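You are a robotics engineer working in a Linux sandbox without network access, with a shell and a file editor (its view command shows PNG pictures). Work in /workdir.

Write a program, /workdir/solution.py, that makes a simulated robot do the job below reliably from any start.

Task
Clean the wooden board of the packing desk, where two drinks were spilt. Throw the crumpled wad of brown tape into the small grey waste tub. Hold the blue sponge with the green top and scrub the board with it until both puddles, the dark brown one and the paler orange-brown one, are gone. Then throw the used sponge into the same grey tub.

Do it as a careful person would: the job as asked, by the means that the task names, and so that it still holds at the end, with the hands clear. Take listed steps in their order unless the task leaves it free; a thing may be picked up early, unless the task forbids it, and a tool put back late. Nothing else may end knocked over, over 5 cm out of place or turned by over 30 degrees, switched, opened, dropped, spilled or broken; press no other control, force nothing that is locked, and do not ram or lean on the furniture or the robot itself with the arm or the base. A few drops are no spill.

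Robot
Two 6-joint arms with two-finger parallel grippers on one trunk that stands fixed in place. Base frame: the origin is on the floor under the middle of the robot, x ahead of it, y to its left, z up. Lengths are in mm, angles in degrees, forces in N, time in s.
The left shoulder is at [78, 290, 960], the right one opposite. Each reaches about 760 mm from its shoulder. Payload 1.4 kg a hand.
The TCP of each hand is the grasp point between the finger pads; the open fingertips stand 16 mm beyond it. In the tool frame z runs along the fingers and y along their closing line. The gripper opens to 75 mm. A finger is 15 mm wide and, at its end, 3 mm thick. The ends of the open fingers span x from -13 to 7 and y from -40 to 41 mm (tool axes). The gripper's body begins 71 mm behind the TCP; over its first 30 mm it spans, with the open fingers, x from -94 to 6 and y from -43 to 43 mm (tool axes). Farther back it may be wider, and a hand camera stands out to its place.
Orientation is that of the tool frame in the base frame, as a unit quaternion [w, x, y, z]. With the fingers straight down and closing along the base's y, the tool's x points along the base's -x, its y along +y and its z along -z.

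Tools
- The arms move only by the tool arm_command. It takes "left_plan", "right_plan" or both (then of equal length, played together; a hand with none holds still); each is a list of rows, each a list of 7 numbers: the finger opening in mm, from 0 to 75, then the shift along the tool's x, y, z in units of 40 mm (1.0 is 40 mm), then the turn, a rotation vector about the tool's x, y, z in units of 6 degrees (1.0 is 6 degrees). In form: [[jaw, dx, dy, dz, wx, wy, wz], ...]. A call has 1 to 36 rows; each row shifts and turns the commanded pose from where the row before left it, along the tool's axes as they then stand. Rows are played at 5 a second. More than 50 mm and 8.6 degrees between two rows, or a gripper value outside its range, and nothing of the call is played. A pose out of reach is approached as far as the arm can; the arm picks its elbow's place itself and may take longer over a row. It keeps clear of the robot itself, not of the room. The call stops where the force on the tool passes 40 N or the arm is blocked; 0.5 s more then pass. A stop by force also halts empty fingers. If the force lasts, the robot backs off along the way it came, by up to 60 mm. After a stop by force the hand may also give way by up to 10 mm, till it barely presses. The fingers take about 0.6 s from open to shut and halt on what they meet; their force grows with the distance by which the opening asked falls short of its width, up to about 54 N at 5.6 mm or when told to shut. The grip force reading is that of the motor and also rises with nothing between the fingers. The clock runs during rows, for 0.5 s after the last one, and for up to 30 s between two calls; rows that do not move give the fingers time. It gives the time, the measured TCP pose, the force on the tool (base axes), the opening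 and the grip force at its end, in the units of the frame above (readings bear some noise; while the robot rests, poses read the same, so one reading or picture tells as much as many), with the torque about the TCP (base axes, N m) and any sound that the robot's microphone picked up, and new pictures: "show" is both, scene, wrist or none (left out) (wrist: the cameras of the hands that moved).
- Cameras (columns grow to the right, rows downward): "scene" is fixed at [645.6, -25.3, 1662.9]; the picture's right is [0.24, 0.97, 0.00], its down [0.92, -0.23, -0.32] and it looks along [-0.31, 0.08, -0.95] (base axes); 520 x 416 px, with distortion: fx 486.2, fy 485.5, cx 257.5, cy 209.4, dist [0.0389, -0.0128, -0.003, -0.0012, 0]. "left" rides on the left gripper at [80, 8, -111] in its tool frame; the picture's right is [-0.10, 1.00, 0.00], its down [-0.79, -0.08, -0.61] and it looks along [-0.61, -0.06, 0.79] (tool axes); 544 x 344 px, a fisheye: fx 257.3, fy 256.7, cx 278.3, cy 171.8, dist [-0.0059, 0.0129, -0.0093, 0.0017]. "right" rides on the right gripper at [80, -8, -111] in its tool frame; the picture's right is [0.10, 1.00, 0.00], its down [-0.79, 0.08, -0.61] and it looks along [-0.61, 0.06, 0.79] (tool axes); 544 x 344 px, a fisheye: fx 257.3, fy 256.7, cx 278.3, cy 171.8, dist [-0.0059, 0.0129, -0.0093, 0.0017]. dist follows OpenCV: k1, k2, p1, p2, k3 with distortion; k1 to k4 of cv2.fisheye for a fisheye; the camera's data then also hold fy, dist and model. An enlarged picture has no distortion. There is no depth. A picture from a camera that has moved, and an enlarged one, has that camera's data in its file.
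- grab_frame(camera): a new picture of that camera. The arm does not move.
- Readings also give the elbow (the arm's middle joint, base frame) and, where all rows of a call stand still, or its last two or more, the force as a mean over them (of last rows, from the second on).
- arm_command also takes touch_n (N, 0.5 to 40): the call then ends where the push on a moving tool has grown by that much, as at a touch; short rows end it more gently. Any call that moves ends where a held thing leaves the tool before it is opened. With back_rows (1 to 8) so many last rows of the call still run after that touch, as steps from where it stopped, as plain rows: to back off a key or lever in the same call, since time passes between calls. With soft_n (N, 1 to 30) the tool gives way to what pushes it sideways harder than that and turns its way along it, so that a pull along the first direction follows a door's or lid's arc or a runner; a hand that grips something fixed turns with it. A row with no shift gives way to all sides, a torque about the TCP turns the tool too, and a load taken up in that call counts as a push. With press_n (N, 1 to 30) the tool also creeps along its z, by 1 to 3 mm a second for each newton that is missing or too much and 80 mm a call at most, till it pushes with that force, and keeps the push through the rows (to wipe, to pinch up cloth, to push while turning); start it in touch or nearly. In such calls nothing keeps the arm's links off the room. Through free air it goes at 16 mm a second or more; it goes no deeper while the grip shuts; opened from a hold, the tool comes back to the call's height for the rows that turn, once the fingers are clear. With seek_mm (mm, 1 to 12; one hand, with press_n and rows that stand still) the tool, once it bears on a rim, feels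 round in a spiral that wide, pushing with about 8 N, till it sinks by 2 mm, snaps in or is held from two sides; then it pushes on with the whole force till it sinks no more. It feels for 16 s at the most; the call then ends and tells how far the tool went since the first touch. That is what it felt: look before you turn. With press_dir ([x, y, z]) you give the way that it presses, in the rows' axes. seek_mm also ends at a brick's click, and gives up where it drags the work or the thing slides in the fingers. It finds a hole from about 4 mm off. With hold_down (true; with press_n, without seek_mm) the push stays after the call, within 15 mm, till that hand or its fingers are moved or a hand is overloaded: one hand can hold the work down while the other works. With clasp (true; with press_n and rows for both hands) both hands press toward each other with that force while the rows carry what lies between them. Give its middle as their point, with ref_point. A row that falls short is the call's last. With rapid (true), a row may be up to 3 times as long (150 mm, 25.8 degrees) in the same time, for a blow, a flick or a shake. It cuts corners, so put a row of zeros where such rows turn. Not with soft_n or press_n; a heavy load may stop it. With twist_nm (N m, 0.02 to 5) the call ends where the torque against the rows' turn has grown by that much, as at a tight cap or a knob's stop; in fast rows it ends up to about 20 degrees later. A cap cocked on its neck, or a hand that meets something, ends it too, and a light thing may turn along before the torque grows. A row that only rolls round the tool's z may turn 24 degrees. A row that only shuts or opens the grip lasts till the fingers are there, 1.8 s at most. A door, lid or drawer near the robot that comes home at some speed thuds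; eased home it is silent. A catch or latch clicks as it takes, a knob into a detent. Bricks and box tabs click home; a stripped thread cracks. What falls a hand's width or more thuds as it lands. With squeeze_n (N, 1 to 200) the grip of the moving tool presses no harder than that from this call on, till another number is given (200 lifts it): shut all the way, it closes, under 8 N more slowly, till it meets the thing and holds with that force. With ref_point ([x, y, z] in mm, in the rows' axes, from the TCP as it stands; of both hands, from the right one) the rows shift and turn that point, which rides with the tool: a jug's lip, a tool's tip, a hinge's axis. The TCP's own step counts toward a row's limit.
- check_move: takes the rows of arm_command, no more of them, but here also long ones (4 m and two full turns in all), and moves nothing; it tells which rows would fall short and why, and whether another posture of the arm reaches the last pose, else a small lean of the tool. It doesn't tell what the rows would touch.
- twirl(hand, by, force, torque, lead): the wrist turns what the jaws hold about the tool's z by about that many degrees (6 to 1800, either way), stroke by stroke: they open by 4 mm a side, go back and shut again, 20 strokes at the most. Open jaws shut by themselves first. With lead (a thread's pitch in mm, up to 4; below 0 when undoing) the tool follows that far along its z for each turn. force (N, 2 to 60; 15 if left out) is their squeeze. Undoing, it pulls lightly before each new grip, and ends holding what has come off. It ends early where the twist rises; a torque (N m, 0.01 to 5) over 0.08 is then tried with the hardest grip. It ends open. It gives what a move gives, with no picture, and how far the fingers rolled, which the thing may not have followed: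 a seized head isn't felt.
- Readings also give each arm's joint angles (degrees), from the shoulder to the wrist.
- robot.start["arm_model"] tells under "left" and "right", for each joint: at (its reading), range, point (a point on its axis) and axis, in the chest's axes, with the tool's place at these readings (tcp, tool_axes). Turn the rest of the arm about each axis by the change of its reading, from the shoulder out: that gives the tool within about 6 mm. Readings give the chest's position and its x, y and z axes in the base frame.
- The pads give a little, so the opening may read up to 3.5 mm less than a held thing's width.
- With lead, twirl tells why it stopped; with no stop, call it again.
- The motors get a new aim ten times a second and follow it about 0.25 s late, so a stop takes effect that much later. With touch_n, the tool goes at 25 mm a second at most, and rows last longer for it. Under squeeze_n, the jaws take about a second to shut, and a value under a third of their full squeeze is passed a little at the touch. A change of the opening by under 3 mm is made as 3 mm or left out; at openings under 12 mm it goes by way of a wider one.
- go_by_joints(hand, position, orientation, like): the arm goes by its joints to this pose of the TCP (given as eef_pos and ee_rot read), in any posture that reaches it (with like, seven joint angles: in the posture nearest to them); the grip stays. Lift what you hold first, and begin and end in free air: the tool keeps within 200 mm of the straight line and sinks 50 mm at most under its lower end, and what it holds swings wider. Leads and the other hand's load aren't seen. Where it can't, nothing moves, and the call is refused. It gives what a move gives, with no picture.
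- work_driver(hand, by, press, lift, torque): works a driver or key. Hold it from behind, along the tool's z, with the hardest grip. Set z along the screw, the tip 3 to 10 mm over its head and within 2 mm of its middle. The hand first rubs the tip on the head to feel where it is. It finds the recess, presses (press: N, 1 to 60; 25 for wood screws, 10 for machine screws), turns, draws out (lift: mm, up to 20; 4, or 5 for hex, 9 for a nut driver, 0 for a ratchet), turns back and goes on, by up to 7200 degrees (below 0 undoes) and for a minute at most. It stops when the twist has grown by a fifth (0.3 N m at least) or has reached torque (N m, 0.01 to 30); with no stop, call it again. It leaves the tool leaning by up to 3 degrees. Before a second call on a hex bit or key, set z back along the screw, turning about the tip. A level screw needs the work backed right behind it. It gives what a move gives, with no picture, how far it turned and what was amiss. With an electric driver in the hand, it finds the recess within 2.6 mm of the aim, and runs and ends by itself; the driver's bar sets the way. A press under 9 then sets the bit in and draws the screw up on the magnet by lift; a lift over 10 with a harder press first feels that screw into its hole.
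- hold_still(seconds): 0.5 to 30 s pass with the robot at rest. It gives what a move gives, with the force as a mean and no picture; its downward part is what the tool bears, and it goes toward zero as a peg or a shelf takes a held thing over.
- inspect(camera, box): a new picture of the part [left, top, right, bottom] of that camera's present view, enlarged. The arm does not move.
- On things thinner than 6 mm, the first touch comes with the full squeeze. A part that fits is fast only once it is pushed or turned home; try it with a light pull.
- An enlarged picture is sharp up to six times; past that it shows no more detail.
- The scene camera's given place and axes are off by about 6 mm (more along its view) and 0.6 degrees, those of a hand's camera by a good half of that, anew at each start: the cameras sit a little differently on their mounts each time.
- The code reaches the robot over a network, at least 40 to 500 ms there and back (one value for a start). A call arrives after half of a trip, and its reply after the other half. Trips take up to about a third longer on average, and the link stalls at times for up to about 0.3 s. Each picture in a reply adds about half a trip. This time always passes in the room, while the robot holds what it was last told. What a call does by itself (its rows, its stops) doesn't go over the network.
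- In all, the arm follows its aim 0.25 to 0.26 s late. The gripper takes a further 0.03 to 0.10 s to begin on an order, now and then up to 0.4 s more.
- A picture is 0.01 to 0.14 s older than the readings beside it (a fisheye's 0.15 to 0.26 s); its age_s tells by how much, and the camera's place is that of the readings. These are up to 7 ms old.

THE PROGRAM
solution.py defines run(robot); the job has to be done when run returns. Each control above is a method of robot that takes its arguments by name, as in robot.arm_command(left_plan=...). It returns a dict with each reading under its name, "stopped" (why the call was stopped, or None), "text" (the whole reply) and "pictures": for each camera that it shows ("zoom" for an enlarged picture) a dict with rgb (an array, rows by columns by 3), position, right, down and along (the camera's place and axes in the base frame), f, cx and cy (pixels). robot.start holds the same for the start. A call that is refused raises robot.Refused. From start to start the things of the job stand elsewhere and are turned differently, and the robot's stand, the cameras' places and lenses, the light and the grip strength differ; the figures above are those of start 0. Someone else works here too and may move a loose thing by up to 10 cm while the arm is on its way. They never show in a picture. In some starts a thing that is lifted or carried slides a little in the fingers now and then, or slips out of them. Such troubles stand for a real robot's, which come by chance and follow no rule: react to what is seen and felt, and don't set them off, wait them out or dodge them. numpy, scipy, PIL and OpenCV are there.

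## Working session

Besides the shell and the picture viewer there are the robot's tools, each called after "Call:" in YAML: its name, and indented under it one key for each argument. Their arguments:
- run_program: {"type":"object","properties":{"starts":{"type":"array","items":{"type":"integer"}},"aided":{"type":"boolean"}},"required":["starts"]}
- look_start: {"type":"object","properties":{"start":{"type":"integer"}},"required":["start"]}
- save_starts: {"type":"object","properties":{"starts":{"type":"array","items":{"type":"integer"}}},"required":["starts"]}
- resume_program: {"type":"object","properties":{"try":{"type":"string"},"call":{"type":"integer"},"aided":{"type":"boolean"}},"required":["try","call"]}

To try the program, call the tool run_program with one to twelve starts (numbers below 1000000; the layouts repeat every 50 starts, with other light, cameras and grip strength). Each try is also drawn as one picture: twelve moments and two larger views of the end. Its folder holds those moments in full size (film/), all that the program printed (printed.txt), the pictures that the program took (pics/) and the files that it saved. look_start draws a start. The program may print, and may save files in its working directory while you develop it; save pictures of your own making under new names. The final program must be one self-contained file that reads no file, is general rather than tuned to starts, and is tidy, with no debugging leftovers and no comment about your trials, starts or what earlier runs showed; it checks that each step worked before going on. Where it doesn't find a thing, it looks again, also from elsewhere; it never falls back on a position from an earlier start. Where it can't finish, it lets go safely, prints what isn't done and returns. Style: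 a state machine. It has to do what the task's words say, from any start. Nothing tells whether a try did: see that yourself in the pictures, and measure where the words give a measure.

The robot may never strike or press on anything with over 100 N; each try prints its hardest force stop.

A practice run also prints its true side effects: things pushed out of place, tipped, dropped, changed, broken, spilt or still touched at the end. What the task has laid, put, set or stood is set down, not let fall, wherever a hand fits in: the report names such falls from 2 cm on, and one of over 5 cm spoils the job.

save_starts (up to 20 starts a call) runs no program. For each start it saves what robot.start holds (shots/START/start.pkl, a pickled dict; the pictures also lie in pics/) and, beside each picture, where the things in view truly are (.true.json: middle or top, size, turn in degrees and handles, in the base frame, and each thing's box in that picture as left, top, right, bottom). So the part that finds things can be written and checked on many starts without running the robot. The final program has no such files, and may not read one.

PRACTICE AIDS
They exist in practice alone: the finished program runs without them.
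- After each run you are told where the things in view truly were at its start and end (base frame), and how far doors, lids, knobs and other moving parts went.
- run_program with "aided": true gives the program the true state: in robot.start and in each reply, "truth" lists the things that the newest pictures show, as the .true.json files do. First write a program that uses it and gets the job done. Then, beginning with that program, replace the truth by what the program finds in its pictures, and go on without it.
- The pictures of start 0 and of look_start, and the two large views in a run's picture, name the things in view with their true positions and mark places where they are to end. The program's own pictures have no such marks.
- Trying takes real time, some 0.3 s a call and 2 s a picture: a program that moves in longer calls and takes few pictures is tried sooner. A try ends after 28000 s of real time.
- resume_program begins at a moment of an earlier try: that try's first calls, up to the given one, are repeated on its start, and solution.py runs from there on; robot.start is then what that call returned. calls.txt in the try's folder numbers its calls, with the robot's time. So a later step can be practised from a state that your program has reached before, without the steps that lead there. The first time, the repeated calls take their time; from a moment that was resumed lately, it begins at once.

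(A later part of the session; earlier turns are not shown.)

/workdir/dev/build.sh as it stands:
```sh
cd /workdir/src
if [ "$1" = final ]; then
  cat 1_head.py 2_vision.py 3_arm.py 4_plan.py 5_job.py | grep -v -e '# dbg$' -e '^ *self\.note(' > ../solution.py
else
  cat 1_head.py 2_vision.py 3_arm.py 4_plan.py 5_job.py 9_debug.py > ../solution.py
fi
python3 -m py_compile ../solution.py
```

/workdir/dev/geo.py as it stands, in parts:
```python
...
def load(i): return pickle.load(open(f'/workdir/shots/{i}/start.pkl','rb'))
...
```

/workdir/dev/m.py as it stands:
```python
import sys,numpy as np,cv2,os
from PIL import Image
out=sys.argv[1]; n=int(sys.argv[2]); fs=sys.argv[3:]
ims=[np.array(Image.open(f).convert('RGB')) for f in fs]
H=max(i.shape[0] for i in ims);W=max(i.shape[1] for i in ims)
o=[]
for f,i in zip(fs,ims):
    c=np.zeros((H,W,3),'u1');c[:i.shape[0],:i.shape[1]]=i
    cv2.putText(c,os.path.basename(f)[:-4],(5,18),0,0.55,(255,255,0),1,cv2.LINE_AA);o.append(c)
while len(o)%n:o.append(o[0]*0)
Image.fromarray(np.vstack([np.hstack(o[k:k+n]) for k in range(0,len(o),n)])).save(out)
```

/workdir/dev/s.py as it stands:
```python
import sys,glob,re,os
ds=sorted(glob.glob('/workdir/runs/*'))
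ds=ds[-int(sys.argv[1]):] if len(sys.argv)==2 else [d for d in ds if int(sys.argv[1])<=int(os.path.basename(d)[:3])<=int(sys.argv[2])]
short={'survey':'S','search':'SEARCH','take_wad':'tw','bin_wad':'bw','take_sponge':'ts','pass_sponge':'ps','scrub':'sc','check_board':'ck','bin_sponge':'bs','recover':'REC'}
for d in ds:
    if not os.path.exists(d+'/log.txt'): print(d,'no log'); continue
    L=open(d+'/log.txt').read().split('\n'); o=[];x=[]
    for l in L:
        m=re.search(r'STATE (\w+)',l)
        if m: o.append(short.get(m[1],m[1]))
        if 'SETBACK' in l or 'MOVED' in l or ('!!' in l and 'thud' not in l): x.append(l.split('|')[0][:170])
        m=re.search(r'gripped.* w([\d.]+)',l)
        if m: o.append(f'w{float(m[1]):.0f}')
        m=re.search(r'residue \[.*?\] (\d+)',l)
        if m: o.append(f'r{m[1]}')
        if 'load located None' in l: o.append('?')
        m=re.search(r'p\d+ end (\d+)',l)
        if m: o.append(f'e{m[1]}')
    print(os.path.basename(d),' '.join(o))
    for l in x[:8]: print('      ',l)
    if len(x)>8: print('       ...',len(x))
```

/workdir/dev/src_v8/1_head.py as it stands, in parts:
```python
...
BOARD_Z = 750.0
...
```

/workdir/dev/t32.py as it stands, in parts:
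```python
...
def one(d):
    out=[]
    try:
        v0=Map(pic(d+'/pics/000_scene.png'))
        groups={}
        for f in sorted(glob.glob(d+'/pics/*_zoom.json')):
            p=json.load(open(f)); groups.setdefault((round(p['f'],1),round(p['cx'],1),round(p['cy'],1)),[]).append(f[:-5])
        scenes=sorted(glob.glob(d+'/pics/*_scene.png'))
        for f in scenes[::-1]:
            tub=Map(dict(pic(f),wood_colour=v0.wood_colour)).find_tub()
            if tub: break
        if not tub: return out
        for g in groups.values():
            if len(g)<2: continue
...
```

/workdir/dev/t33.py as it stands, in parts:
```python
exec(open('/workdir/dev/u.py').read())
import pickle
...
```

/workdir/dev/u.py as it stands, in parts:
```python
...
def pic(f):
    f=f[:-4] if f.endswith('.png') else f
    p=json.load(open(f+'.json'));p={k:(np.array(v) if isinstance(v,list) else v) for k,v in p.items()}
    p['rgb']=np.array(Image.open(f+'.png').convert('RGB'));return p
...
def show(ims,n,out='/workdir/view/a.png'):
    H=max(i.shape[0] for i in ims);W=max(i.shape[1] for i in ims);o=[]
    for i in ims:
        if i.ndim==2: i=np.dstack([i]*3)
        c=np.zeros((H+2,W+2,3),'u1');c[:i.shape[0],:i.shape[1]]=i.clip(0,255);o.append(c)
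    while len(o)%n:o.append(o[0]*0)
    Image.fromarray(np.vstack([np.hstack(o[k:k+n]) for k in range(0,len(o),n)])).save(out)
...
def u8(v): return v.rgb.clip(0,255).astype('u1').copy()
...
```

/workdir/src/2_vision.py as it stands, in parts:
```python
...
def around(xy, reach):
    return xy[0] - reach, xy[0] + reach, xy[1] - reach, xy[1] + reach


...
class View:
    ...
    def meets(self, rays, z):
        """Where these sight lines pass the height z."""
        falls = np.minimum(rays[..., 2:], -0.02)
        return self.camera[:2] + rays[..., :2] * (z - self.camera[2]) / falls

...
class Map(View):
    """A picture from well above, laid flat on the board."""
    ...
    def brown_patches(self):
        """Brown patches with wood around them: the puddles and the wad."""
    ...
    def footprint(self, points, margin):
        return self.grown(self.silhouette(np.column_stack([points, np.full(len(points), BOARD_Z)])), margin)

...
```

Call:
run_program:
  starts: [250,181,182,179,161,165,134,135,136,137,138,139]
  aided: true

```text
start 250: the program ran to its end; ended at 363 s after 146 calls; force stops 0; side effects: none; picture: runs/043_start250/film.png
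truly, at the start (base frame, mm): tape wad middle [454.0, -75.0, 760.0], turned 140.0 degrees; desk waste tub middle [542.0, -17.0, 780.0], turned -50.0 degrees; sponge middle [402.0, 207.0, 766.0]; near dust flap of the y-series carton middle [312.0, 419.0, 867.0], turned to 142.0 degrees (shut 0.0, open 150.0); y-series carton tuck flap middle [436.0, 452.0, 957.0], turned to 18.0 degrees (shut 4.0, open 90.0); y-series carton lid middle [437.0, 451.0, 904.0], turned to 100.0 degrees (shut 0.0, open 175.0); lot k pouch middle [493.0, 385.0, 772.0]; lot k pouch middle [492.0, 384.0, 763.0]; lot k pouch middle [490.0, 382.0, 754.0]; protective film middle [597.0, 278.0, 756.0], its own corners [[516.0, 239.0, 756.0], [568.0, 194.0, 756.0], [672.0, 313.0, 756.0], [619.0, 358.0, 756.0]], 100% lying open; filmed phone screen middle [594.0, 276.0, 754.0], turned -41.0 degrees; tuck-top y-series carton middle [396.0, 495.0, 801.0], turned -47.0 degrees; bare phone screen middle [655.0, 210.0, 754.0], turned -48.0 degrees; silicone work mat middle [668.0, 216.0, 751.0], turned -44.0 degrees
truly, at the end (base frame, mm): tape wad middle [546.0, 12.0, 764.0], turned -120.0 degrees; desk waste tub middle [542.0, -18.0, 780.0], turned -50.0 degrees; sponge middle [537.0, -30.0, 778.0]; near dust flap of the y-series carton middle [312.0, 419.0, 867.0], turned to 142.0 degrees (shut 0.0, open 150.0); y-series carton tuck flap middle [436.0, 452.0, 957.0], turned to 18.0 degrees (shut 4.0, open 90.0); y-series carton lid middle [437.0, 451.0, 904.0], turned to 100.0 degrees (shut 0.0, open 175.0); tuck-top y-series carton middle [396.0, 495.0, 801.0], turned -47.0 degrees; far dust flap of the y-series carton middle [478.0, 573.0, 867.0], turned to 142.0 degrees (shut 0.0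, open 150.0); lot k pouch middle [493.0, 385.0, 772.0]; lot k pouch middle [492.0, 384.0, 763.0]; ink pad middle [247.0, 559.0, 756.0], turned -45.0 degrees; lot k pouch middle [490.0, 382.0, 754.0]; rubber stamp middle [311.0, 622.0, 789.0], turned -45.0 degrees; protective film middle [597.0, 278.0, 756.0], its own corners [[516.0, 239.0, 756.0], [568.0, 194.0, 756.0], [672.0, 313.0, 756.0], [619.0, 358.0, 756.0]], 100% lying open; filmed phone screen middle [594.0, 276.0, 754.0], turned -41.0 degrees; batch card middle [396.0, 707.0, 750.0], turned -45.0 degrees
truly, parts that move: near dust flap of the y-series carton turns from 0 (shut) to 150 (open) degrees: 142 at the start, 142 to 142 on the way, 142 at the end; y-series carton tuck flap turns from 4 (shut) to 90 (open) degrees: 18 at the start, 18 to 18 on the way, 18 at the end; y-series carton lid turns from 0 (shut) to 175 (open) degrees: 100 at the start, 100 to 100 on the way, 100 at the end; far dust flap of the y-series carton turns from 0 (shut) to 150 (open) degrees: 142 at the start, 142 to 142 on the way, 142 at the end; contact bar turns from 0 (shut) to 110 (open) degrees: 110 at the start, 110 to 110 on the way, 110 at the end
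Done.

start 181: the program ran to its end; ended at 331 s after 143 calls; force stops 0; side effects: none; picture: runs/043_start181/film.png
truly, at the start (base frame, mm): tape wad middle [628.0, -66.0, 760.0], turned -99.0 degrees; desk waste tub middle [658.0, 35.0, 780.0], turned 45.0 degrees; sponge middle [579.0, 138.0, 766.0]; near dust flap of the y-series carton middle [383.0, 419.0, 867.0], turned to 142.0 degrees (shut 0.0, open 150.0); y-series carton tuck flap middle [507.0, 452.0, 957.0], turned to 18.0 degrees (shut 4.0, open 90.0); y-series carton lid middle [508.0, 451.0, 904.0], turned to 100.0 degrees (shut 0.0, open 175.0); lot k pouch middle [564.0, 385.0, 772.0]; lot k pouch middle [563.0, 384.0, 763.0]; lot k pouch middle [561.0, 382.0, 754.0]; tuck-top y-series carton middle [467.0, 495.0, 801.0], turned -47.0 degrees
truly, at the end (base frame, mm): tape wad middle [612.0, 47.0, 762.0], turned -92.0 degrees; desk waste tub middle [657.0, 38.0, 780.0], turned 46.0 degrees; sponge middle [651.0, 36.0, 779.0]; lot k pouch middle [564.0, 385.0, 772.0]; lot k pouch middle [563.0, 384.0, 763.0]; lot k pouch middle [561.0, 382.0, 754.0]
truly, parts that move: near dust flap of the y-series carton turns from 0 (shut) to 150 (open) degrees: 142 at the start, 142 to 142 on the way, 142 at the end; y-series carton tuck flap turns from 4 (shut) to 90 (open) degrees: 18 at the start, 18 to 18 on the way, 18 at the end; y-series carton lid turns from 0 (shut) to 175 (open) degrees: 100 at the start, 100 to 100 on the way, 100 at the end; far dust flap of the y-series carton turns from 0 (shut) to 150 (open) degrees: 142 at the start, 142 to 142 on the way, 142 at the end; tester switch turns from -12 (shut) to 12 (open) degrees: -12 at the start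, -12 to -12 on the way, -12 at the end; contact bar turns from 0 (shut) to 110 (open) degrees: 110 at the start, 110 to 110 on the way, 110 at the end; test key slides from 0 (shut) to 2 (open) mm: -0 at the start, -0 to -0 on the way, -0 at the end
Done.

start 182: the program ran to its end; ended at 292 s after 141 calls; force stops 0; side effects: none; picture: runs/043_start182/film.png
truly, at the start (base frame, mm): tape wad middle [467.0, 14.0, 760.0], turned -120.0 degrees; desk waste tub middle [614.0, 50.0, 780.0], turned 142.0 degrees; sponge middle [539.0, 174.0, 766.0]; near dust flap of the y-series carton middle [348.0, 454.0, 867.0], turned to 142.0 degrees (shut 0.0, open 150.0); y-series carton tuck flap middle [471.0, 487.0, 957.0], turned to 18.0 degrees (shut 4.0, open 90.0); y-series carton lid middle [473.0, 486.0, 904.0], turned to 100.0 degrees (shut 0.0, open 175.0)
truly, at the end (base frame, mm): tape wad middle [649.0, 66.0, 764.0], turned -150.0 degrees; desk waste tub middle [614.0, 50.0, 780.0], turned 142.0 degrees; sponge middle [605.0, 47.0, 777.0]; near dust flap of the y-series carton middle [348.0, 454.0, 867.0], turned to 142.0 degrees (shut 0.0, open 150.0); y-series carton tuck flap middle [471.0, 487.0, 957.0], turned to 18.0 degrees (shut 4.0, open 90.0); y-series carton lid middle [473.0, 486.0, 904.0], turned to 100.0 degrees (shut 0.0, open 175.0); tuck-top y-series carton middle [431.0, 530.0, 801.0], turned -47.0 degrees; lot k pouch middle [528.0, 420.0, 772.0]; lot k pouch middle [527.0, 420.0, 763.0]; lot k pouch middle [526.0, 417.0, 754.0]; protective film middle [632.0, 313.0, 756.0], its own corners [[552.0, 274.0, 756.0], [604.0, 229.0, 756.0], [707.0, 348.0, 756.0], [655.0, 393.0, 756.0]], 100% lying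 open; filmed phone screen middle [629.0, 311.0, 754.0], turned -41.0 degrees
truly, parts that move: near dust flap of the y-series carton turns from 0 (shut) to 150 (open) degrees: 142 at the start, 142 to 142 on the way, 142 at the end; y-series carton tuck flap turns from 4 (shut) to 90 (open) degrees: 18 at the start, 18 to 18 on the way, 18 at the end; y-series carton lid turns from 0 (shut) to 175 (open) degrees: 100 at the start, 100 to 100 on the way, 100 at the end; far dust flap of the y-series carton turns from 0 (shut) to 150 (open) degrees: 142 at the start, 142 to 142 on the way, 142 at the end; contact bar turns from 0 (shut) to 110 (open) degrees: 110 at the start, 110 to 110 on the way, 110 at the end; tester switch turns from -12 (shut) to 12 (open) degrees: -12 at the start, -12 to -12 on the way, -12 at the end; test key slides from 0 (shut) to 2 (open) mm: -0 at the start, -0 to -0 on the way, -0 at the end
Done.

start 179: the program ran to its end; ended at 301 s after 144 calls; force stops 0; side effects: none; picture: runs/043_start179/film.png
truly, at the start (base frame, mm): tape wad middle [489.0, -40.0, 760.0], turned -31.0 degrees; desk waste tub middle [622.0, 54.0, 780.0], turned -28.0 degrees; sponge middle [445.0, 256.0, 766.0]; near dust flap of the y-series carton middle [348.0, 454.0, 867.0], turned to 142.0 degrees (shut 0.0, open 150.0); y-series carton tuck flap middle [471.0, 487.0, 957.0], turned to 18.0 degrees (shut 4.0, open 90.0); y-series carton lid middle [473.0, 486.0, 904.0], turned to 100.0 degrees (shut 0.0, open 175.0)
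truly, at the end (base frame, mm): tape wad middle [664.0, 87.0, 765.0], turned -29.0 degrees; desk waste tub middle [622.0, 54.0, 780.0], turned -28.0 degrees; sponge middle [621.0, 56.0, 778.0]; near dust flap of the y-series carton middle [348.0, 454.0, 867.0], turned to 142.0 degrees (shut 0.0, open 150.0); y-series carton tuck flap middle [471.0, 487.0, 957.0], turned to 18.0 degrees (shut 4.0, open 90.0); y-series carton lid middle [473.0, 486.0, 904.0], turned to 100.0 degrees (shut 0.0, open 175.0); tuck-top y-series carton middle [431.0, 530.0, 801.0], turned -47.0 degrees; ink pad middle [283.0, 594.0, 756.0], turned -45.0 degrees; lot k pouch middle [528.0, 420.0, 772.0]; lot k pouch middle [527.0, 420.0, 763.0]; lot k pouch middle [526.0, 417.0, 754.0]; protective film middle [632.0, 313.0, 756.0], its own corners [[552.0, 274.0, 756.0], [604.0, 229.0, 756.0], [707.0, 348.0, 756.0], [655.0, 393.0, 756.0]], 100% lying open; filmed phone screen middle [629.0, 311.0, 754.0], turned -41.0 degrees
truly, parts that move: near dust flap of the y-series carton turns from 0 (shut) to 150 (open) degrees: 142 at the start, 142 to 142 on the way, 142 at the end; y-series carton tuck flap turns from 4 (shut) to 90 (open) degrees: 18 at the start, 18 to 18 on the way, 18 at the end; y-series carton lid turns from 0 (shut) to 175 (open) degrees: 100 at the start, 100 to 100 on the way, 100 at the end; far dust flap of the y-series carton turns from 0 (shut) to 150 (open) degrees: 142 at the start, 142 to 142 on the way, 142 at the end; contact bar turns from 0 (shut) to 110 (open) degrees: 110 at the start, 110 to 110 on the way, 110 at the end; tester switch turns from -12 (shut) to 12 (open) degrees: -12 at the start, -12 to -12 on the way, -12 at the end; test key slides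 from 0 (shut) to 2 (open) mm: -0 at the start, -0 to -0 on the way, -0 at the end
Done.

start 161: the program ran to its end; ended at 302 s after 139 calls; force stops 0; side effects: none; picture: runs/043_start161/film.png
truly, at the start (base frame, mm): tape wad middle [512.0, -11.0, 760.0], turned 101.0 degrees; desk waste tub middle [595.0, 90.0, 780.0], turned -55.0 degrees; sponge middle [504.0, 210.0, 766.0]; near dust flap of the y-series carton middle [348.0, 454.0, 867.0], turned to 142.0 degrees (shut 0.0, open 150.0); y-series carton tuck flap middle [471.0, 487.0, 957.0], turned to 18.0 degrees (shut 4.0, open 90.0); y-series carton lid middle [473.0, 486.0, 904.0], turned to 100.0 degrees (shut 0.0, open 175.0); lot k pouch middle [528.0, 420.0, 772.0]; lot k pouch middle [527.0, 420.0, 763.0]; lot k pouch middle [526.0, 417.0, 754.0]; tuck-top y-series carton middle [431.0, 530.0, 801.0], turned -47.0 degrees; protective film middle [632.0, 313.0, 756.0], its own corners [[552.0, 274.0, 756.0], [604.0, 229.0, 756.0], [707.0, 348.0, 756.0], [655.0, 393.0, 756.0]], 100% lying open; filmed phone screen middle [629.0, 311.0, 754.0], turned -41.0 degrees
truly, at the end (base frame, mm): tape wad middle [633.0, 100.0, 765.0], turned 61.0 degrees; desk waste tub middle [595.0, 90.0, 780.0], turned -55.0 degrees; sponge middle [581.0, 93.0, 778.0]; near dust flap of the y-series carton middle [348.0, 454.0, 867.0], turned to 142.0 degrees (shut 0.0, open 150.0); y-series carton tuck flap middle [471.0, 487.0, 957.0], turned to 18.0 degrees (shut 4.0, open 90.0); y-series carton lid middle [473.0, 486.0, 904.0], turned to 100.0 degrees (shut 0.0, open 175.0); tuck-top y-series carton middle [431.0, 530.0, 801.0], turned -47.0 degrees; ink pad middle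 [283.0, 594.0, 756.0], turned -45.0 degrees; lot k pouch middle [528.0, 420.0, 772.0]; far dust flap of the y-series carton middle [513.0, 608.0, 867.0], turned to 142.0 degrees (shut 0.0, open 150.0); lot k pouch middle [527.0, 420.0, 763.0]; lot k pouch middle [526.0, 417.0, 754.0]; rubber stamp middle [346.0, 658.0, 789.0], turned -45.0 degrees; protective film middle [632.0, 313.0, 756.0], its own corners [[552.0, 274.0, 756.0], [604.0, 229.0, 756.0], [707.0, 348.0, 756.0], [655.0, 393.0, 756.0]], 100% lying open; filmed phone screen middle [629.0, 311.0, 754.0], turned -41.0 degrees
truly, parts that move: near dust flap of the y-series carton turns from 0 (shut) to 150 (open) degrees: 142 at the start, 142 to 142 on the way, 142 at the end; y-series carton tuck flap turns from 4 (shut) to 90 (open) degrees: 18 at the start, 18 to 18 on the way, 18 at the end; y-series carton lid turns from 0 (shut) to 175 (open) degrees: 100 at the start, 100 to 100 on the way, 100 at the end; far dust flap of the y-series carton turns from 0 (shut) to 150 (open) degrees: 142 at the start, 142 to 142 on the way, 142 at the end; contact bar turns from 0 (shut) to 110 (open) degrees: 110 at the start, 110 to 110 on the way, 110 at the end; tester switch turns from -12 (shut) to 12 (open) degrees: -12 at the start, -12 to -12 on the way, -12 at the end; test key slides from 0 (shut) to 2 (open) mm: -0 at the start, -0 to -0 on the way, -0 at the end
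Done.

start 165: the program ran to its end; ended at 299 s after 139 calls; force stops 0; side effects: none; picture: runs/043_start165/film.png
truly, at the start (base frame, mm): tape wad middle [500.0, -118.0, 760.0], turned -80.0 degrees; desk waste tub middle [532.0, 18.0, 780.0], turned 129.0 degrees; sponge middle [370.0, 162.0, 766.0]; near dust flap of the y-series carton middle [277.0, 383.0, 867.0], turned to 142.0 degrees (shut 0.0, open 150.0); y-series carton tuck flap middle [400.0, 417.0, 957.0], turned to 18.0 degrees (shut 4.0, open 90.0); y-series carton lid middle [402.0, 416.0, 904.0], turned to 100.0 degrees (shut 0.0, open 175.0); lot k pouch middle [457.0, 350.0, 772.0]; lot k pouch middle [456.0, 349.0, 763.0]; lot k pouch middle [455.0, 347.0, 754.0]; protective film middle [561.0, 243.0, 756.0], its own corners [[481.0, 204.0, 756.0], [533.0, 158.0, 756.0], [636.0, 277.0, 756.0], [584.0, 323.0, 756.0]], 100% lying open; filmed phone screen middle [559.0, 241.0, 754.0], turned -41.0 degrees; tuck-top y-series carton middle [360.0, 460.0, 801.0], turned -47.0 degrees; bare phone screen middle [620.0, 175.0, 754.0], turned -48.0 degrees; silicone work mat middle [633.0, 181.0, 751.0], turned -44.0 degrees; far dust flap of the y-series carton middle [442.0, 538.0, 867.0], turned to 142.0 degrees (shut 0.0, open 150.0)
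truly, at the end (base frame, mm): tape wad middle [564.0, 7.0, 765.0], turned 50.0 degrees; desk waste tub middle [533.0, 18.0, 780.0], turned 129.0 degrees; sponge middle [526.0, 22.0, 778.0]; y-series carton tuck flap middle [400.0, 417.0, 957.0], turned to 18.0 degrees (shut 4.0, open 90.0); near dust flap of the y-series carton middle [277.0, 383.0, 867.0], turned to 142.0 degrees (shut 0.0, open 150.0); y-series carton lid middle [402.0, 416.0, 904.0], turned to 100.0 degrees (shut 0.0, open 175.0); tuck-top y-series carton middle [360.0, 460.0, 801.0], turned -47.0 degrees; lot k pouch middle [457.0, 350.0, 772.0]; lot k pouch middle [456.0, 349.0, 763.0]; ink pad middle [212.0, 523.0, 756.0], turned -45.0 degrees; lot k pouch middle [455.0, 347.0, 754.0]; protective film middle [561.0, 243.0, 756.0], its own corners [[481.0, 204.0, 756.0], [533.0, 158.0, 756.0], [636.0, 277.0, 756.0], [584.0, 323.0, 756.0]], 100% lying open; filmed phone screen middle [559.0, 241.0, 754.0], turned -41.0 degrees; kitchen scale tare button middle [628.0, 495.0, 769.0], slid to -0.0 (shut 0.0, open 2.0)
truly, parts that move: near dust flap of the y-series carton turns from 0 (shut) to 150 (open) degrees: 142 at the start, 142 to 142 on the way, 142 at the end; y-series carton tuck flap turns from 4 (shut) to 90 (open) degrees: 18 at the start, 18 to 18 on the way, 18 at the end; y-series carton lid turns from 0 (shut) to 175 (open) degrees: 100 at the start, 100 to 100 on the way, 100 at the end; far dust flap of the y-series carton turns from 0 (shut) to 150 (open) degrees: 142 at the start, 142 to 142 on the way, 142 at the end; contact bar turns from 0 (shut) to 110 (open) degrees: 110 at the start, 110 to 110 on the way, 110 at the end; kitchen scale tare button slides from 0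 (shut) to 2 (open) mm: -0 at the start, -0 to -0 on the way, -0 at the end
Done.

start 134: the program ran to its end; ended at 231 s after 105 calls; force stops 0; side effects: none; picture: runs/043_start134/film.png
truly, at the start (base frame, mm): tape wad middle [540.0, -160.0, 760.0], turned 45.0 degrees; desk waste tub middle [587.0, -35.0, 780.0], turned 45.0 degrees; sponge middle [473.0, 87.0, 766.0]; near dust flap of the y-series carton middle [313.0, 348.0, 867.0], turned to 142.0 degrees (shut 0.0, open 150.0); y-series carton tuck flap middle [436.0, 381.0, 957.0], turned to 18.0 degrees (shut 4.0, open 90.0); y-series carton lid middle [437.0, 380.0, 904.0], turned to 100.0 degrees (shut 0.0, open 175.0); lot k pouch middle [493.0, 314.0, 772.0]; lot k pouch middle [492.0, 313.0, 763.0]; lot k pouch middle [490.0, 311.0, 754.0]; protective film middle [597.0, 207.0, 756.0], its own corners [[516.0, 168.0, 756.0], [568.0, 123.0, 756.0], [672.0, 242.0, 756.0], [620.0, 287.0, 756.0]], 100% lying open; filmed phone screen middle [594.0, 205.0, 754.0], turned -41.0 degrees; tuck-top y-series carton middle [396.0, 424.0, 801.0], turned -47.0 degrees
truly, at the end (base frame, mm): desk waste tub middle [587.0, -35.0, 780.0], turned 45.0 degrees; sponge middle [573.0, -35.0, 780.0]; y-series carton tuck flap middle [436.0, 381.0, 957.0], turned to 18.0 degrees (shut 4.0, open 90.0); near dust flap of the y-series carton middle [313.0, 348.0, 867.0], turned to 142.0 degrees (shut 0.0, open 150.0); y-series carton lid middle [437.0, 380.0, 904.0], turned to 100.0 degrees (shut 0.0, open 175.0); tuck-top y-series carton middle [396.0, 424.0, 801.0], turned -47.0 degrees; far dust flap of the y-series carton middle [478.0, 502.0, 867.0], turned to 142.0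 degrees (shut 0.0, open 150.0); ink pad middle [247.0, 488.0, 756.0], turned -45.0 degrees; rubber stamp middle [311.0, 552.0, 789.0], turned -45.0 degrees; lot k pouch middle [493.0, 314.0, 772.0]; lot k pouch middle [492.0, 313.0, 763.0]; lot k pouch middle [490.0, 311.0, 754.0]; batch card middle [396.0, 636.0, 750.0], turned -45.0 degrees; protective film middle [597.0, 207.0, 756.0], its own corners [[516.0, 168.0, 756.0], [568.0, 123.0, 756.0], [672.0, 242.0, 756.0], [620.0, 287.0, 756.0]], 100% lying open; filmed phone screen middle [594.0, 205.0, 754.0], turned -41.0 degrees
truly, parts that move: near dust flap of the y-series carton turns from 0 (shut) to 150 (open) degrees: 142 at the start, 142 to 142 on the way, 142 at the end; y-series carton tuck flap turns from 4 (shut) to 90 (open) degrees: 18 at the start, 18 to 18 on the way, 18 at the end; y-series carton lid turns from 0 (shut) to 175 (open) degrees: 100 at the start, 100 to 100 on the way, 100 at the end; far dust flap of the y-series carton turns from 0 (shut) to 150 (open) degrees: 142 at the start, 142 to 142 on the way, 142 at the end; contact bar turns from 0 (shut) to 110 (open) degrees: 110 at the start, 110 to 110 on the way, 110 at the end; tester switch turns from -12 (shut) to 12 (open) degrees: -12 at the start, -12 to -12 on the way, -12 at the end; test key slides from 0 (shut) to 2 (open) mm: -0 at the start, -0 to -0 on the way, -0 at the end
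Done.

start 135: the program ran to its end; ended at 313 s after 143 calls; force stops 0; side effects: none; picture: runs/043_start135/film.png
truly, at the start (base frame, mm): tape wad middle [485.0, 6.0, 760.0], turned 20.0 degrees; desk waste tub middle [552.0, 71.0, 780.0], turned 45.0 degrees; sponge middle [404.0, 245.0, 766.0]; near dust flap of the y-series carton middle [277.0, 454.0, 867.0], turned to 142.0 degrees (shut 0.0, open 150.0); y-series carton tuck flap middle [401.0, 487.0, 957.0], turned to 18.0 degrees (shut 4.0, open 90.0); y-series carton lid middle [402.0, 486.0, 904.0], turned to 100.0 degrees (shut 0.0, open 175.0); lot k pouch middle [458.0, 420.0, 772.0]; lot k pouch middle [457.0, 420.0, 763.0]; lot k pouch middle [455.0, 417.0, 754.0]; protective film middle [561.0, 313.0, 756.0], its own corners [[481.0, 274.0, 756.0], [533.0, 229.0, 756.0], [636.0, 348.0, 756.0], [584.0, 393.0, 756.0]], 100% lying open; filmed phone screen middle [559.0, 311.0, 754.0], turned -41.0 degrees; bare phone screen middle [620.0, 245.0, 754.0], turned -48.0 degrees; silicone work mat middle [633.0, 251.0, 751.0], turned -44.0 degrees; tuck-top y-series carton middle [361.0, 530.0, 801.0], turned -47.0 degrees
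truly, at the end (base frame, mm): tape wad middle [545.0, 114.0, 765.0], turned -41.0 degrees; desk waste tub middle [551.0, 71.0, 780.0], turned 45.0 degrees; sponge middle [540.0, 70.0, 777.0]; y-series carton tuck flap middle [401.0, 487.0, 957.0], turned to 18.0 degrees (shut 4.0, open 90.0); near dust flap of the y-series carton middle [277.0, 454.0, 867.0], turned to 142.0 degrees (shut 0.0, open 150.0); y-series carton lid middle [402.0, 486.0, 904.0], turned to 100.0 degrees (shut 0.0, open 175.0); tuck-top y-series carton middle [361.0, 530.0, 801.0], turned -47.0 degrees; lot k pouch middle [458.0, 420.0, 772.0]; far dust flap of the y-series carton middle [443.0, 608.0, 867.0], turned to 142.0 degrees (shut 0.0, open 150.0); lot k pouch middle [457.0, 420.0, 763.0]; lot k pouch middle [455.0, 417.0, 754.0]; ink pad middle [212.0, 594.0, 756.0], turned -45.0 degrees; rubber stamp middle [276.0, 658.0, 789.0], turned -45.0 degrees; protective film middle [561.0, 313.0, 756.0], its own corners [[481.0, 274.0, 756.0], [533.0, 229.0, 756.0], [636.0, 348.0, 756.0], [584.0, 393.0, 756.0]], 100% lying open; filmed phone screen middle [559.0, 311.0, 754.0], turned -41.0 degrees; bare phone screen middle [620.0, 245.0, 754.0], turned -48.0 degrees
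truly, parts that move: near dust flap of the y-series carton turns from 0 (shut) to 150 (open) degrees: 142 at the start, 142 to 142 on the way, 142 at the end; y-series carton tuck flap turns from 4 (shut) to 90 (open) degrees: 18 at the start, 18 to 18 on the way, 18 at the end; y-series carton lid turns from 0 (shut) to 175 (open) degrees: 100 at the start, 100 to 100 on the way, 100 at the end; far dust flap of the y-series carton turns from 0 (shut) to 150 (open) degrees: 142 at the start, 142 to 142 on the way, 142 at the end; contact bar turns from 0 (shut) to 110 (open) degrees: 110 at the start, 110 to 110 on the way, 110 at the end
Done.

start 136: the program ran to its end; ended at 254 s after 113 calls; force stops 0; side effects: none; picture: runs/043_start136/film.png
truly, at the start (base frame, mm): tape wad middle [560.0, -61.0, 760.0], turned 96.0 degrees; desk waste tub middle [673.0, 23.0, 780.0], turned 50.0 degrees; sponge middle [526.0, 152.0, 766.0]; near dust flap of the y-series carton middle [383.0, 419.0, 867.0], turned to 142.0 degrees (shut 0.0, open 150.0)
truly, at the end (base frame, mm): tape wad middle [724.0, 26.0, 762.0], turned -39.0 degrees; desk waste tub middle [674.0, 23.0, 780.0], turned 50.0 degrees; sponge middle [675.0, 21.0, 778.0]; near dust flap of the y-series carton middle [383.0, 419.0, 867.0], turned to 142.0 degrees (shut 0.0, open 150.0); y-series carton tuck flap middle [507.0, 452.0, 957.0], turned to 18.0 degrees (shut 4.0, open 90.0); y-series carton lid middle [508.0, 451.0, 904.0], turned to 100.0 degrees (shut 0.0, open 175.0); tuck-top y-series carton middle [466.0, 495.0, 801.0], turned -47.0 degrees; ink pad middle [318.0, 559.0, 756.0], turned -45.0 degrees; far dust flap of the y-series carton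 middle [548.0, 573.0, 867.0], turned to 142.0 degrees (shut 0.0, open 150.0); rubber stamp middle [382.0, 622.0, 789.0], turned -45.0 degrees; lot k pouch middle [563.0, 385.0, 772.0]; lot k pouch middle [562.0, 384.0, 763.0]; lot k pouch middle [561.0, 382.0, 754.0]
truly, parts that move: near dust flap of the y-series carton turns from 0 (shut) to 150 (open) degrees: 142 at the start, 142 to 142 on the way, 142 at the end; y-series carton tuck flap turns from 4 (shut) to 90 (open) degrees: 18 at the start, 18 to 18 on the way, 18 at the end; y-series carton lid turns from 0 (shut) to 175 (open) degrees: 100 at the start, 100 to 100 on the way, 100 at the end; far dust flap of the y-series carton turns from 0 (shut) to 150 (open) degrees: 142 at the start, 142 to 142 on the way, 142 at the end; contact bar turns from 0 (shut) to 110 (open) degrees: 110 at the start, 110 to 110 on the way, 110 at the end; tester switch turns from -12 (shut) to 12 (open) degrees: -12 at the start, -12 to -12 on the way, -12 at the end; test key slides from 0 (shut) to 2 (open) mm: -0 at the start, -0 to -0 on the way, -0 at the end
Done.

start 137: the program ran to its end; ended at 295 s after 141 calls; force stops 0; side effects: none; picture: runs/043_start137/film.png
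truly, at the start (base frame, mm): tape wad middle [535.0, -111.0, 760.0], turned -68.0 degrees; desk waste tub middle [598.0, -15.0, 780.0], turned 126.0 degrees; sponge middle [429.0, 172.0, 766.0]; near dust flap of the y-series carton middle [348.0, 383.0, 867.0], turned to 142.0 degrees (shut 0.0, open 150.0); y-series carton tuck flap middle [471.0, 417.0, 957.0], turned to 18.0 degrees (shut 4.0, open 90.0); y-series carton lid middle [472.0, 416.0, 904.0], turned to 100.0 degrees (shut 0.0, open 175.0)
truly, at the end (base frame, mm): desk waste tub middle [598.0, -15.0, 780.0], turned 126.0 degrees; sponge middle [589.0, -14.0, 780.0]; near dust flap of the y-series carton middle [348.0, 383.0, 867.0], turned to 142.0 degrees (shut 0.0, open 150.0); y-series carton tuck flap middle [471.0, 417.0, 957.0], turned to 18.0 degrees (shut 4.0, open 90.0); y-series carton lid middle [472.0, 416.0, 904.0], turned to 100.0 degrees (shut 0.0, open 175.0); tuck-top y-series carton middle [431.0, 460.0, 801.0], turned -47.0 degrees; ink pad middle [283.0, 523.0, 756.0], turned -45.0 degrees; far dust flap of the y-series carton middle [513.0, 538.0, 867.0], turned to 142.0 degrees (shut 0.0, open 150.0); rubber stamp middle [346.0, 587.0, 789.0], turned -45.0 degrees; lot k pouch middle [528.0, 350.0, 772.0]; lot k pouch middle [527.0, 349.0, 763.0]; lot k pouch middle [526.0, 347.0, 754.0]; batch card middle [431.0, 672.0, 750.0], turned -45.0 degrees
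truly, parts that move: near dust flap of the y-series carton turns from 0 (shut) to 150 (open) degrees: 142 at the start, 142 to 142 on the way, 142 at the end; y-series carton tuck flap turns from 4 (shut) to 90 (open) degrees: 18 at the start, 18 to 18 on the way, 18 at the end; y-series carton lid turns from 0 (shut) to 175 (open) degrees: 100 at the start, 100 to 100 on the way, 100 at the end; far dust flap of the y-series carton turns from 0 (shut) to 150 (open) degrees: 142 at the start, 142 to 142 on the way, 142 at the end; contact bar turns from 0 (shut) to 110 (open) degrees: 110 at the start, 110 to 110 on the way, 110 at the end
Done.

start 138: the program ran to its end; ended at 284 s after 140 calls; force stops 0; side effects: none; picture: runs/043_start138/film.png
truly, at the start (base frame, mm): tape wad middle [469.0, -96.0, 760.0], turned 53.0 degrees; desk waste tub middle [552.0, 0.0, 780.0], turned 45.0 degrees; sponge middle [453.0, 108.0, 766.0]; near dust flap of the y-series carton middle [277.0, 383.0, 867.0], turned to 142.0 degrees (shut 0.0, open 150.0); y-series carton tuck flap middle [400.0, 417.0, 957.0], turned to 18.0 degrees (shut 4.0, open 90.0); y-series carton lid middle [402.0, 416.0, 904.0], turned to 100.0 degrees (shut 0.0, open 175.0); lot k pouch middle [457.0, 350.0, 772.0]; lot k pouch middle [456.0, 349.0, 763.0]; lot k pouch middle [455.0, 347.0, 754.0]; protective film middle [561.0, 243.0, 756.0], its own corners [[481.0, 204.0, 756.0], [533.0, 158.0, 756.0], [636.0, 277.0, 756.0], [584.0, 323.0, 756.0]], 100% lying open; filmed phone screen middle [559.0, 241.0, 754.0], turned -41.0 degrees; tuck-top y-series carton middle [360.0, 460.0, 801.0], turned -47.0 degrees
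truly, at the end (base frame, mm): tape wad middle [579.0, -1.0, 761.0], turned -124.0 degrees; desk waste tub middle [552.0, 0.0, 780.0], turned 45.0 degrees; sponge middle [540.0, -5.0, 778.0]; y-series carton tuck flap middle [400.0, 417.0, 957.0], turned to 18.0 degrees (shut 4.0, open 90.0); near dust flap of the y-series carton middle [277.0, 383.0, 867.0], turned to 142.0 degrees (shut 0.0, open 150.0); y-series carton lid middle [402.0, 416.0, 904.0], turned to 100.0 degrees (shut 0.0, open 175.0); tuck-top y-series carton middle [360.0, 460.0, 801.0], turned -47.0 degrees; lot k pouch middle [457.0, 350.0, 772.0]; ink pad middle [212.0, 523.0, 756.0], turned -45.0 degrees; lot k pouch middle [456.0, 349.0, 763.0]; lot k pouch middle [455.0, 347.0, 754.0]; protective film middle [561.0, 243.0, 756.0], its own corners [[481.0, 204.0, 756.0], [533.0, 158.0, 756.0], [636.0, 277.0, 756.0], [584.0, 323.0, 756.0]], 100% lying open; filmed phone screen middle [559.0, 241.0, 754.0], turned -41.0 degrees
truly, parts that move: near dust flap of the y-series carton turns from 0 (shut) to 150 (open) degrees: 142 at the start, 142 to 142 on the way, 142 at the end; y-series carton tuck flap turns from 4 (shut) to 90 (open) degrees: 18 at the start, 18 to 18 on the way, 18 at the end; y-series carton lid turns from 0 (shut) to 175 (open) degrees: 100 at the start, 100 to 100 on the way, 100 at the end; far dust flap of the y-series carton turns from 0 (shut) to 150 (open) degrees: 142 at the start, 142 to 142 on the way, 142 at the end; tester switch turns from -12 (shut) to 12 (open) degrees: -12 at the start, -12 to -12 on the way, -12 at the end; test key slides from 0 (shut) to 2 (open) mm: -0 at the start, -0 to -0 on the way, -0 at the end; contact bar turns from 0 (shut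) to 110 (open) degrees: 110 at the start, 110 to 110 on the way, 110 at the end
Done.

start 139: the program ran to its end; ended at 278 s after 113 calls; force stops 0; side effects: none; picture: runs/043_start139/film.png
truly, at the start (base frame, mm): tape wad middle [463.0, -42.0, 760.0], turned 100.0 degrees; desk waste tub middle [577.0, -8.0, 780.0], turned 48.0 degrees; sponge middle [414.0, 156.0, 766.0]; near dust flap of the y-series carton middle [277.0, 383.0, 867.0], turned to 142.0 degrees (shut 0.0, open 150.0); y-series carton tuck flap middle [400.0, 417.0, 957.0], turned to 18.0 degrees (shut 4.0, open 90.0); y-series carton lid middle [402.0, 416.0, 904.0], turned to 100.0 degrees (shut 0.0, open 175.0); lot k pouch middle [457.0, 350.0, 772.0]; lot k pouch middle [456.0, 349.0, 763.0]; lot k pouch middle [455.0, 347.0, 754.0]; protective film middle [561.0, 243.0, 756.0], its own corners [[481.0, 204.0, 756.0], [533.0, 158.0, 756.0], [636.0, 277.0, 756.0], [584.0, 323.0, 756.0]], 100% lying open; filmed phone screen middle [559.0, 241.0, 754.0], turned -41.0 degrees; tuck-top y-series carton middle [360.0, 460.0, 801.0], turned -47.0 degrees; bare phone screen middle [620.0, 175.0, 754.0], turned -48.0 degrees; silicone work mat middle [633.0, 181.0, 751.0], turned -44.0 degrees; far dust flap of the y-series carton middle [442.0, 538.0, 867.0], turned to 142.0 degrees (shut 0.0, open 150.0)
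truly, at the end (base frame, mm): tape wad middle [606.0, -14.0, 764.0], turned 109.0 degrees; desk waste tub middle [577.0, -8.0, 780.0], turned 48.0 degrees; sponge middle [574.0, -5.0, 780.0]; y-series carton tuck flap middle [400.0, 417.0, 957.0], turned to 18.0 degrees (shut 4.0, open 90.0); near dust flap of the y-series carton middle [277.0, 383.0, 867.0], turned to 142.0 degrees (shut 0.0, open 150.0); y-series carton lid middle [402.0, 416.0, 904.0], turned to 100.0 degrees (shut 0.0, open 175.0); tuck-top y-series carton middle [360.0, 460.0, 801.0], turned -47.0 degrees; far dust flap of the y-series carton middle [442.0, 538.0, 867.0], turned to 142.0 degrees (shut 0.0, open 150.0); lot k pouch middle [457.0, 350.0, 772.0]; lot k pouch middle [456.0, 349.0, 763.0]; ink pad middle [212.0, 523.0, 756.0], turned -45.0 degrees; lot k pouch middle [455.0, 347.0, 754.0]; rubber stamp middle [276.0, 587.0, 789.0], turned -45.0 degrees; batch card middle [360.0, 672.0, 750.0], turned -45.0 degrees; protective film middle [561.0, 243.0, 756.0], its own corners [[481.0, 204.0, 756.0], [533.0, 158.0, 756.0], [636.0, 277.0, 756.0], [584.0, 323.0, 756.0]], 100% lying open; filmed phone screen middle [559.0, 241.0, 754.0], turned -41.0 degrees
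truly, parts that move: near dust flap of the y-series carton turns from 0 (shut) to 150 (open) degrees: 142 at the start, 142 to 142 on the way, 142 at the end; y-series carton tuck flap turns from 4 (shut) to 90 (open) degrees: 18 at the start, 18 to 18 on the way, 18 at the end; y-series carton lid turns from 0 (shut) to 175 (open) degrees: 100 at the start, 100 to 100 on the way, 100 at the end; far dust flap of the y-series carton turns from 0 (shut) to 150 (open) degrees: 142 at the start, 142 to 142 on the way, 142 at the end; contact bar turns from 0 (shut) to 110 (open) degrees: 110 at the start, 110 to 110 on the way, 110 at the end
Done.
```

```bash
cd /workdir/dev; cp -r ../src src_v9; python3 s.py 43 43; cat > z.py <<'EOF'
"""Before / last close views of both puddles for each run -> view/a.png"""
exec(open('/workdir/dev/u.py').read())
from multiprocessing import Pool
def one(d):
    out=[]
    v0=Map(pic(d+'/pics/000_scene.png')); groups={}
    for f in sorted(glob.glob(d+'/pics/*_zoom.json')):
        p=json.load(open(f)); groups.setdefault((round(p['f'],1),round(p['cx'],1),round(p['cy'],1)),[]).append(f[:-5])
    for g in groups.values():
        if len(g)<2: continue
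        p=dict(pic(g[0]),wood_colour=v0.wood_colour); h,w=p['rgb'].shape[:2]
        c=v0.meets(p['along']+p['right']*(w/2-p['cx'])/p['f']+p['down']*(h/2-p['cy'])/p['f'],BOARD_Z)
        b=Map(p,around(c,110),1.0)
        ps=[q for q in b.brown_patches() if q.area>1500 and np.linalg.norm(q.xy-c)<30]
        if not ps: continue
        a=Map(dict(pic(g[-1]),wood_colour=v0.wood_colour),b.area,1.0)
        im=u8(a); m=a.footprint(ps[0].points,1)
        for q in cv2.findContours(m.astype('u1'),cv2.RETR_LIST,cv2.CHAIN_APPROX_NONE)[0][0][::8,0]: im[q[1],q[0]]=(0,0,255)
        cv2.putText(im,os.path.basename(d)[4:]+(' dark' if ps[0].strength>0.6 else ' pale'),(4,14),0,0.45,(255,255,0),1); out.append(im)
    return out
ds=[d for d in sorted(glob.glob('/workdir/runs/*')) if int(sys.argv[1])<=int(os.path.basename(d)[:3])<=int(sys.argv[-1])]
with Pool(4) as P: R=sum(P.map(one,ds),[])
print(len(ds),len(R)); show(R[:24],6)
EOF
python3 z.py 43
```

```text
043_start134 S tw w25 bw S ts w31 sc sc ck r0 r0 bs S e0 e0
043_start135 S tw w25 bw S ts ps w34 S ts w32 sc sc ck r0 r0 bs S e0 e0
043_start136 S tw w24 bw S ts w32 sc sc ck r0 r0 bs S e0 e0
043_start137 S tw w24 bw S ts ps w34 S ts w34 sc sc ck r0 r0 bs S e0 e0
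043_start138 S tw w25 bw S ts ps w31 S ts w31 sc sc ck r0 r0 bs S e0 e0
043_start139 S tw w25 bw S ts w33 sc sc ck r0 r0 bs S e0 e0
043_start161 S tw w25 bw S ts ps w35 S ts w30 sc sc ck r0 r0 bs S e0 e0
043_start165 S tw w25 bw S ts ps w35 S ts w33 sc sc ck r0 r0 bs S e0 e0
043_start179 S tw w25 bw S ts ps w34 S ts w34 sc sc ck r0 r0 bs S e0 e0
043_start181 S tw w25 bw S ts ps w34 S ts w30 sc sc ck r0 r0 bs S e0 e0
043_start182 S tw w25 bw S ts ps w34 S ts w36 sc sc ck r0 r0 bs S e0 e0
043_start250 S tw w32 bw S ts ps w35 S ts w33 sc sc ck r0 r0 bs S e0 e0
12 22
```

View /workdir/view/a.png

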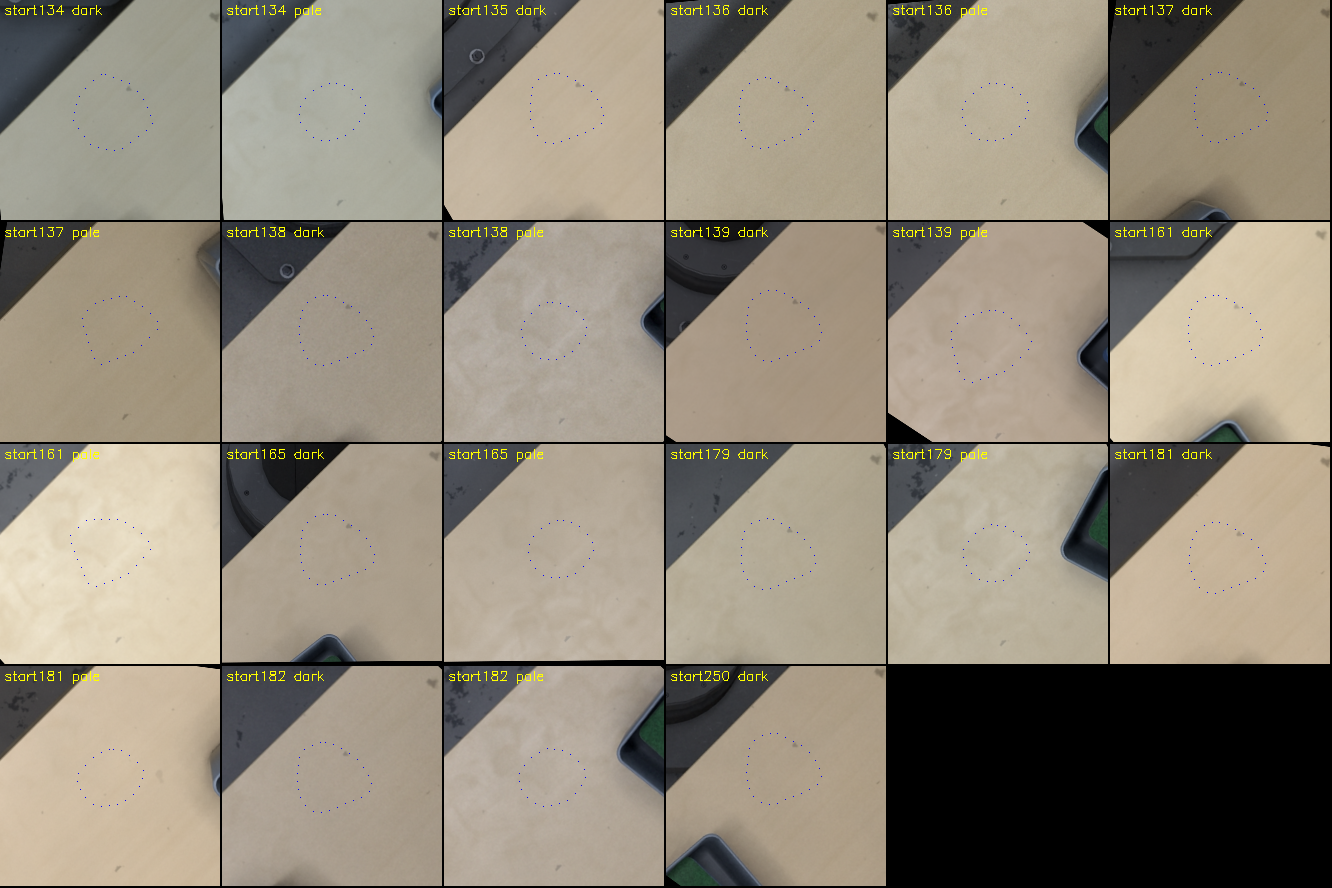

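```bash
cd /workdir; F=""; for s in 135 250; do d=runs/043_start$s/pics; l=$(ls $d/*_zoom.png | tail -1); b=$(python3 - <<EOF
import glob,json
k=lambda f:[round(json.load(open(f))[x],1) for x in('f','cx','cy')]
t=k("$l"[:-4]+'.json'); print([f for f in sorted(glob.glob("$d/*_zoom.json")) if k(f)==t][0][:-5]+'.png')
EOF
); F="$F $b $l"; done; python3 dev/m.py view/b.png 4 $F; python3 -c "
from PIL import Image
im=Image.open('view/b.png'); im.resize((1400,int(im.size[1]*1400/im.size[0]))).save('view/b.png')"
sh dev/build.sh final; wc -l solution.py; awk 'length>120' solution.py | wc -l; grep -n -i -e dbg -e 'note(' -e truth -e 'open(' -e 'start [0-9]' solution.py; python3 -m pyflakes solution.py 2>&1 | head -3; md5sum solution.py
```

```text
1632 solution.py
0
python3.13: No module named pyflakes
4186cf264719ebd653ca0cd8379c1f38  solution.py
```

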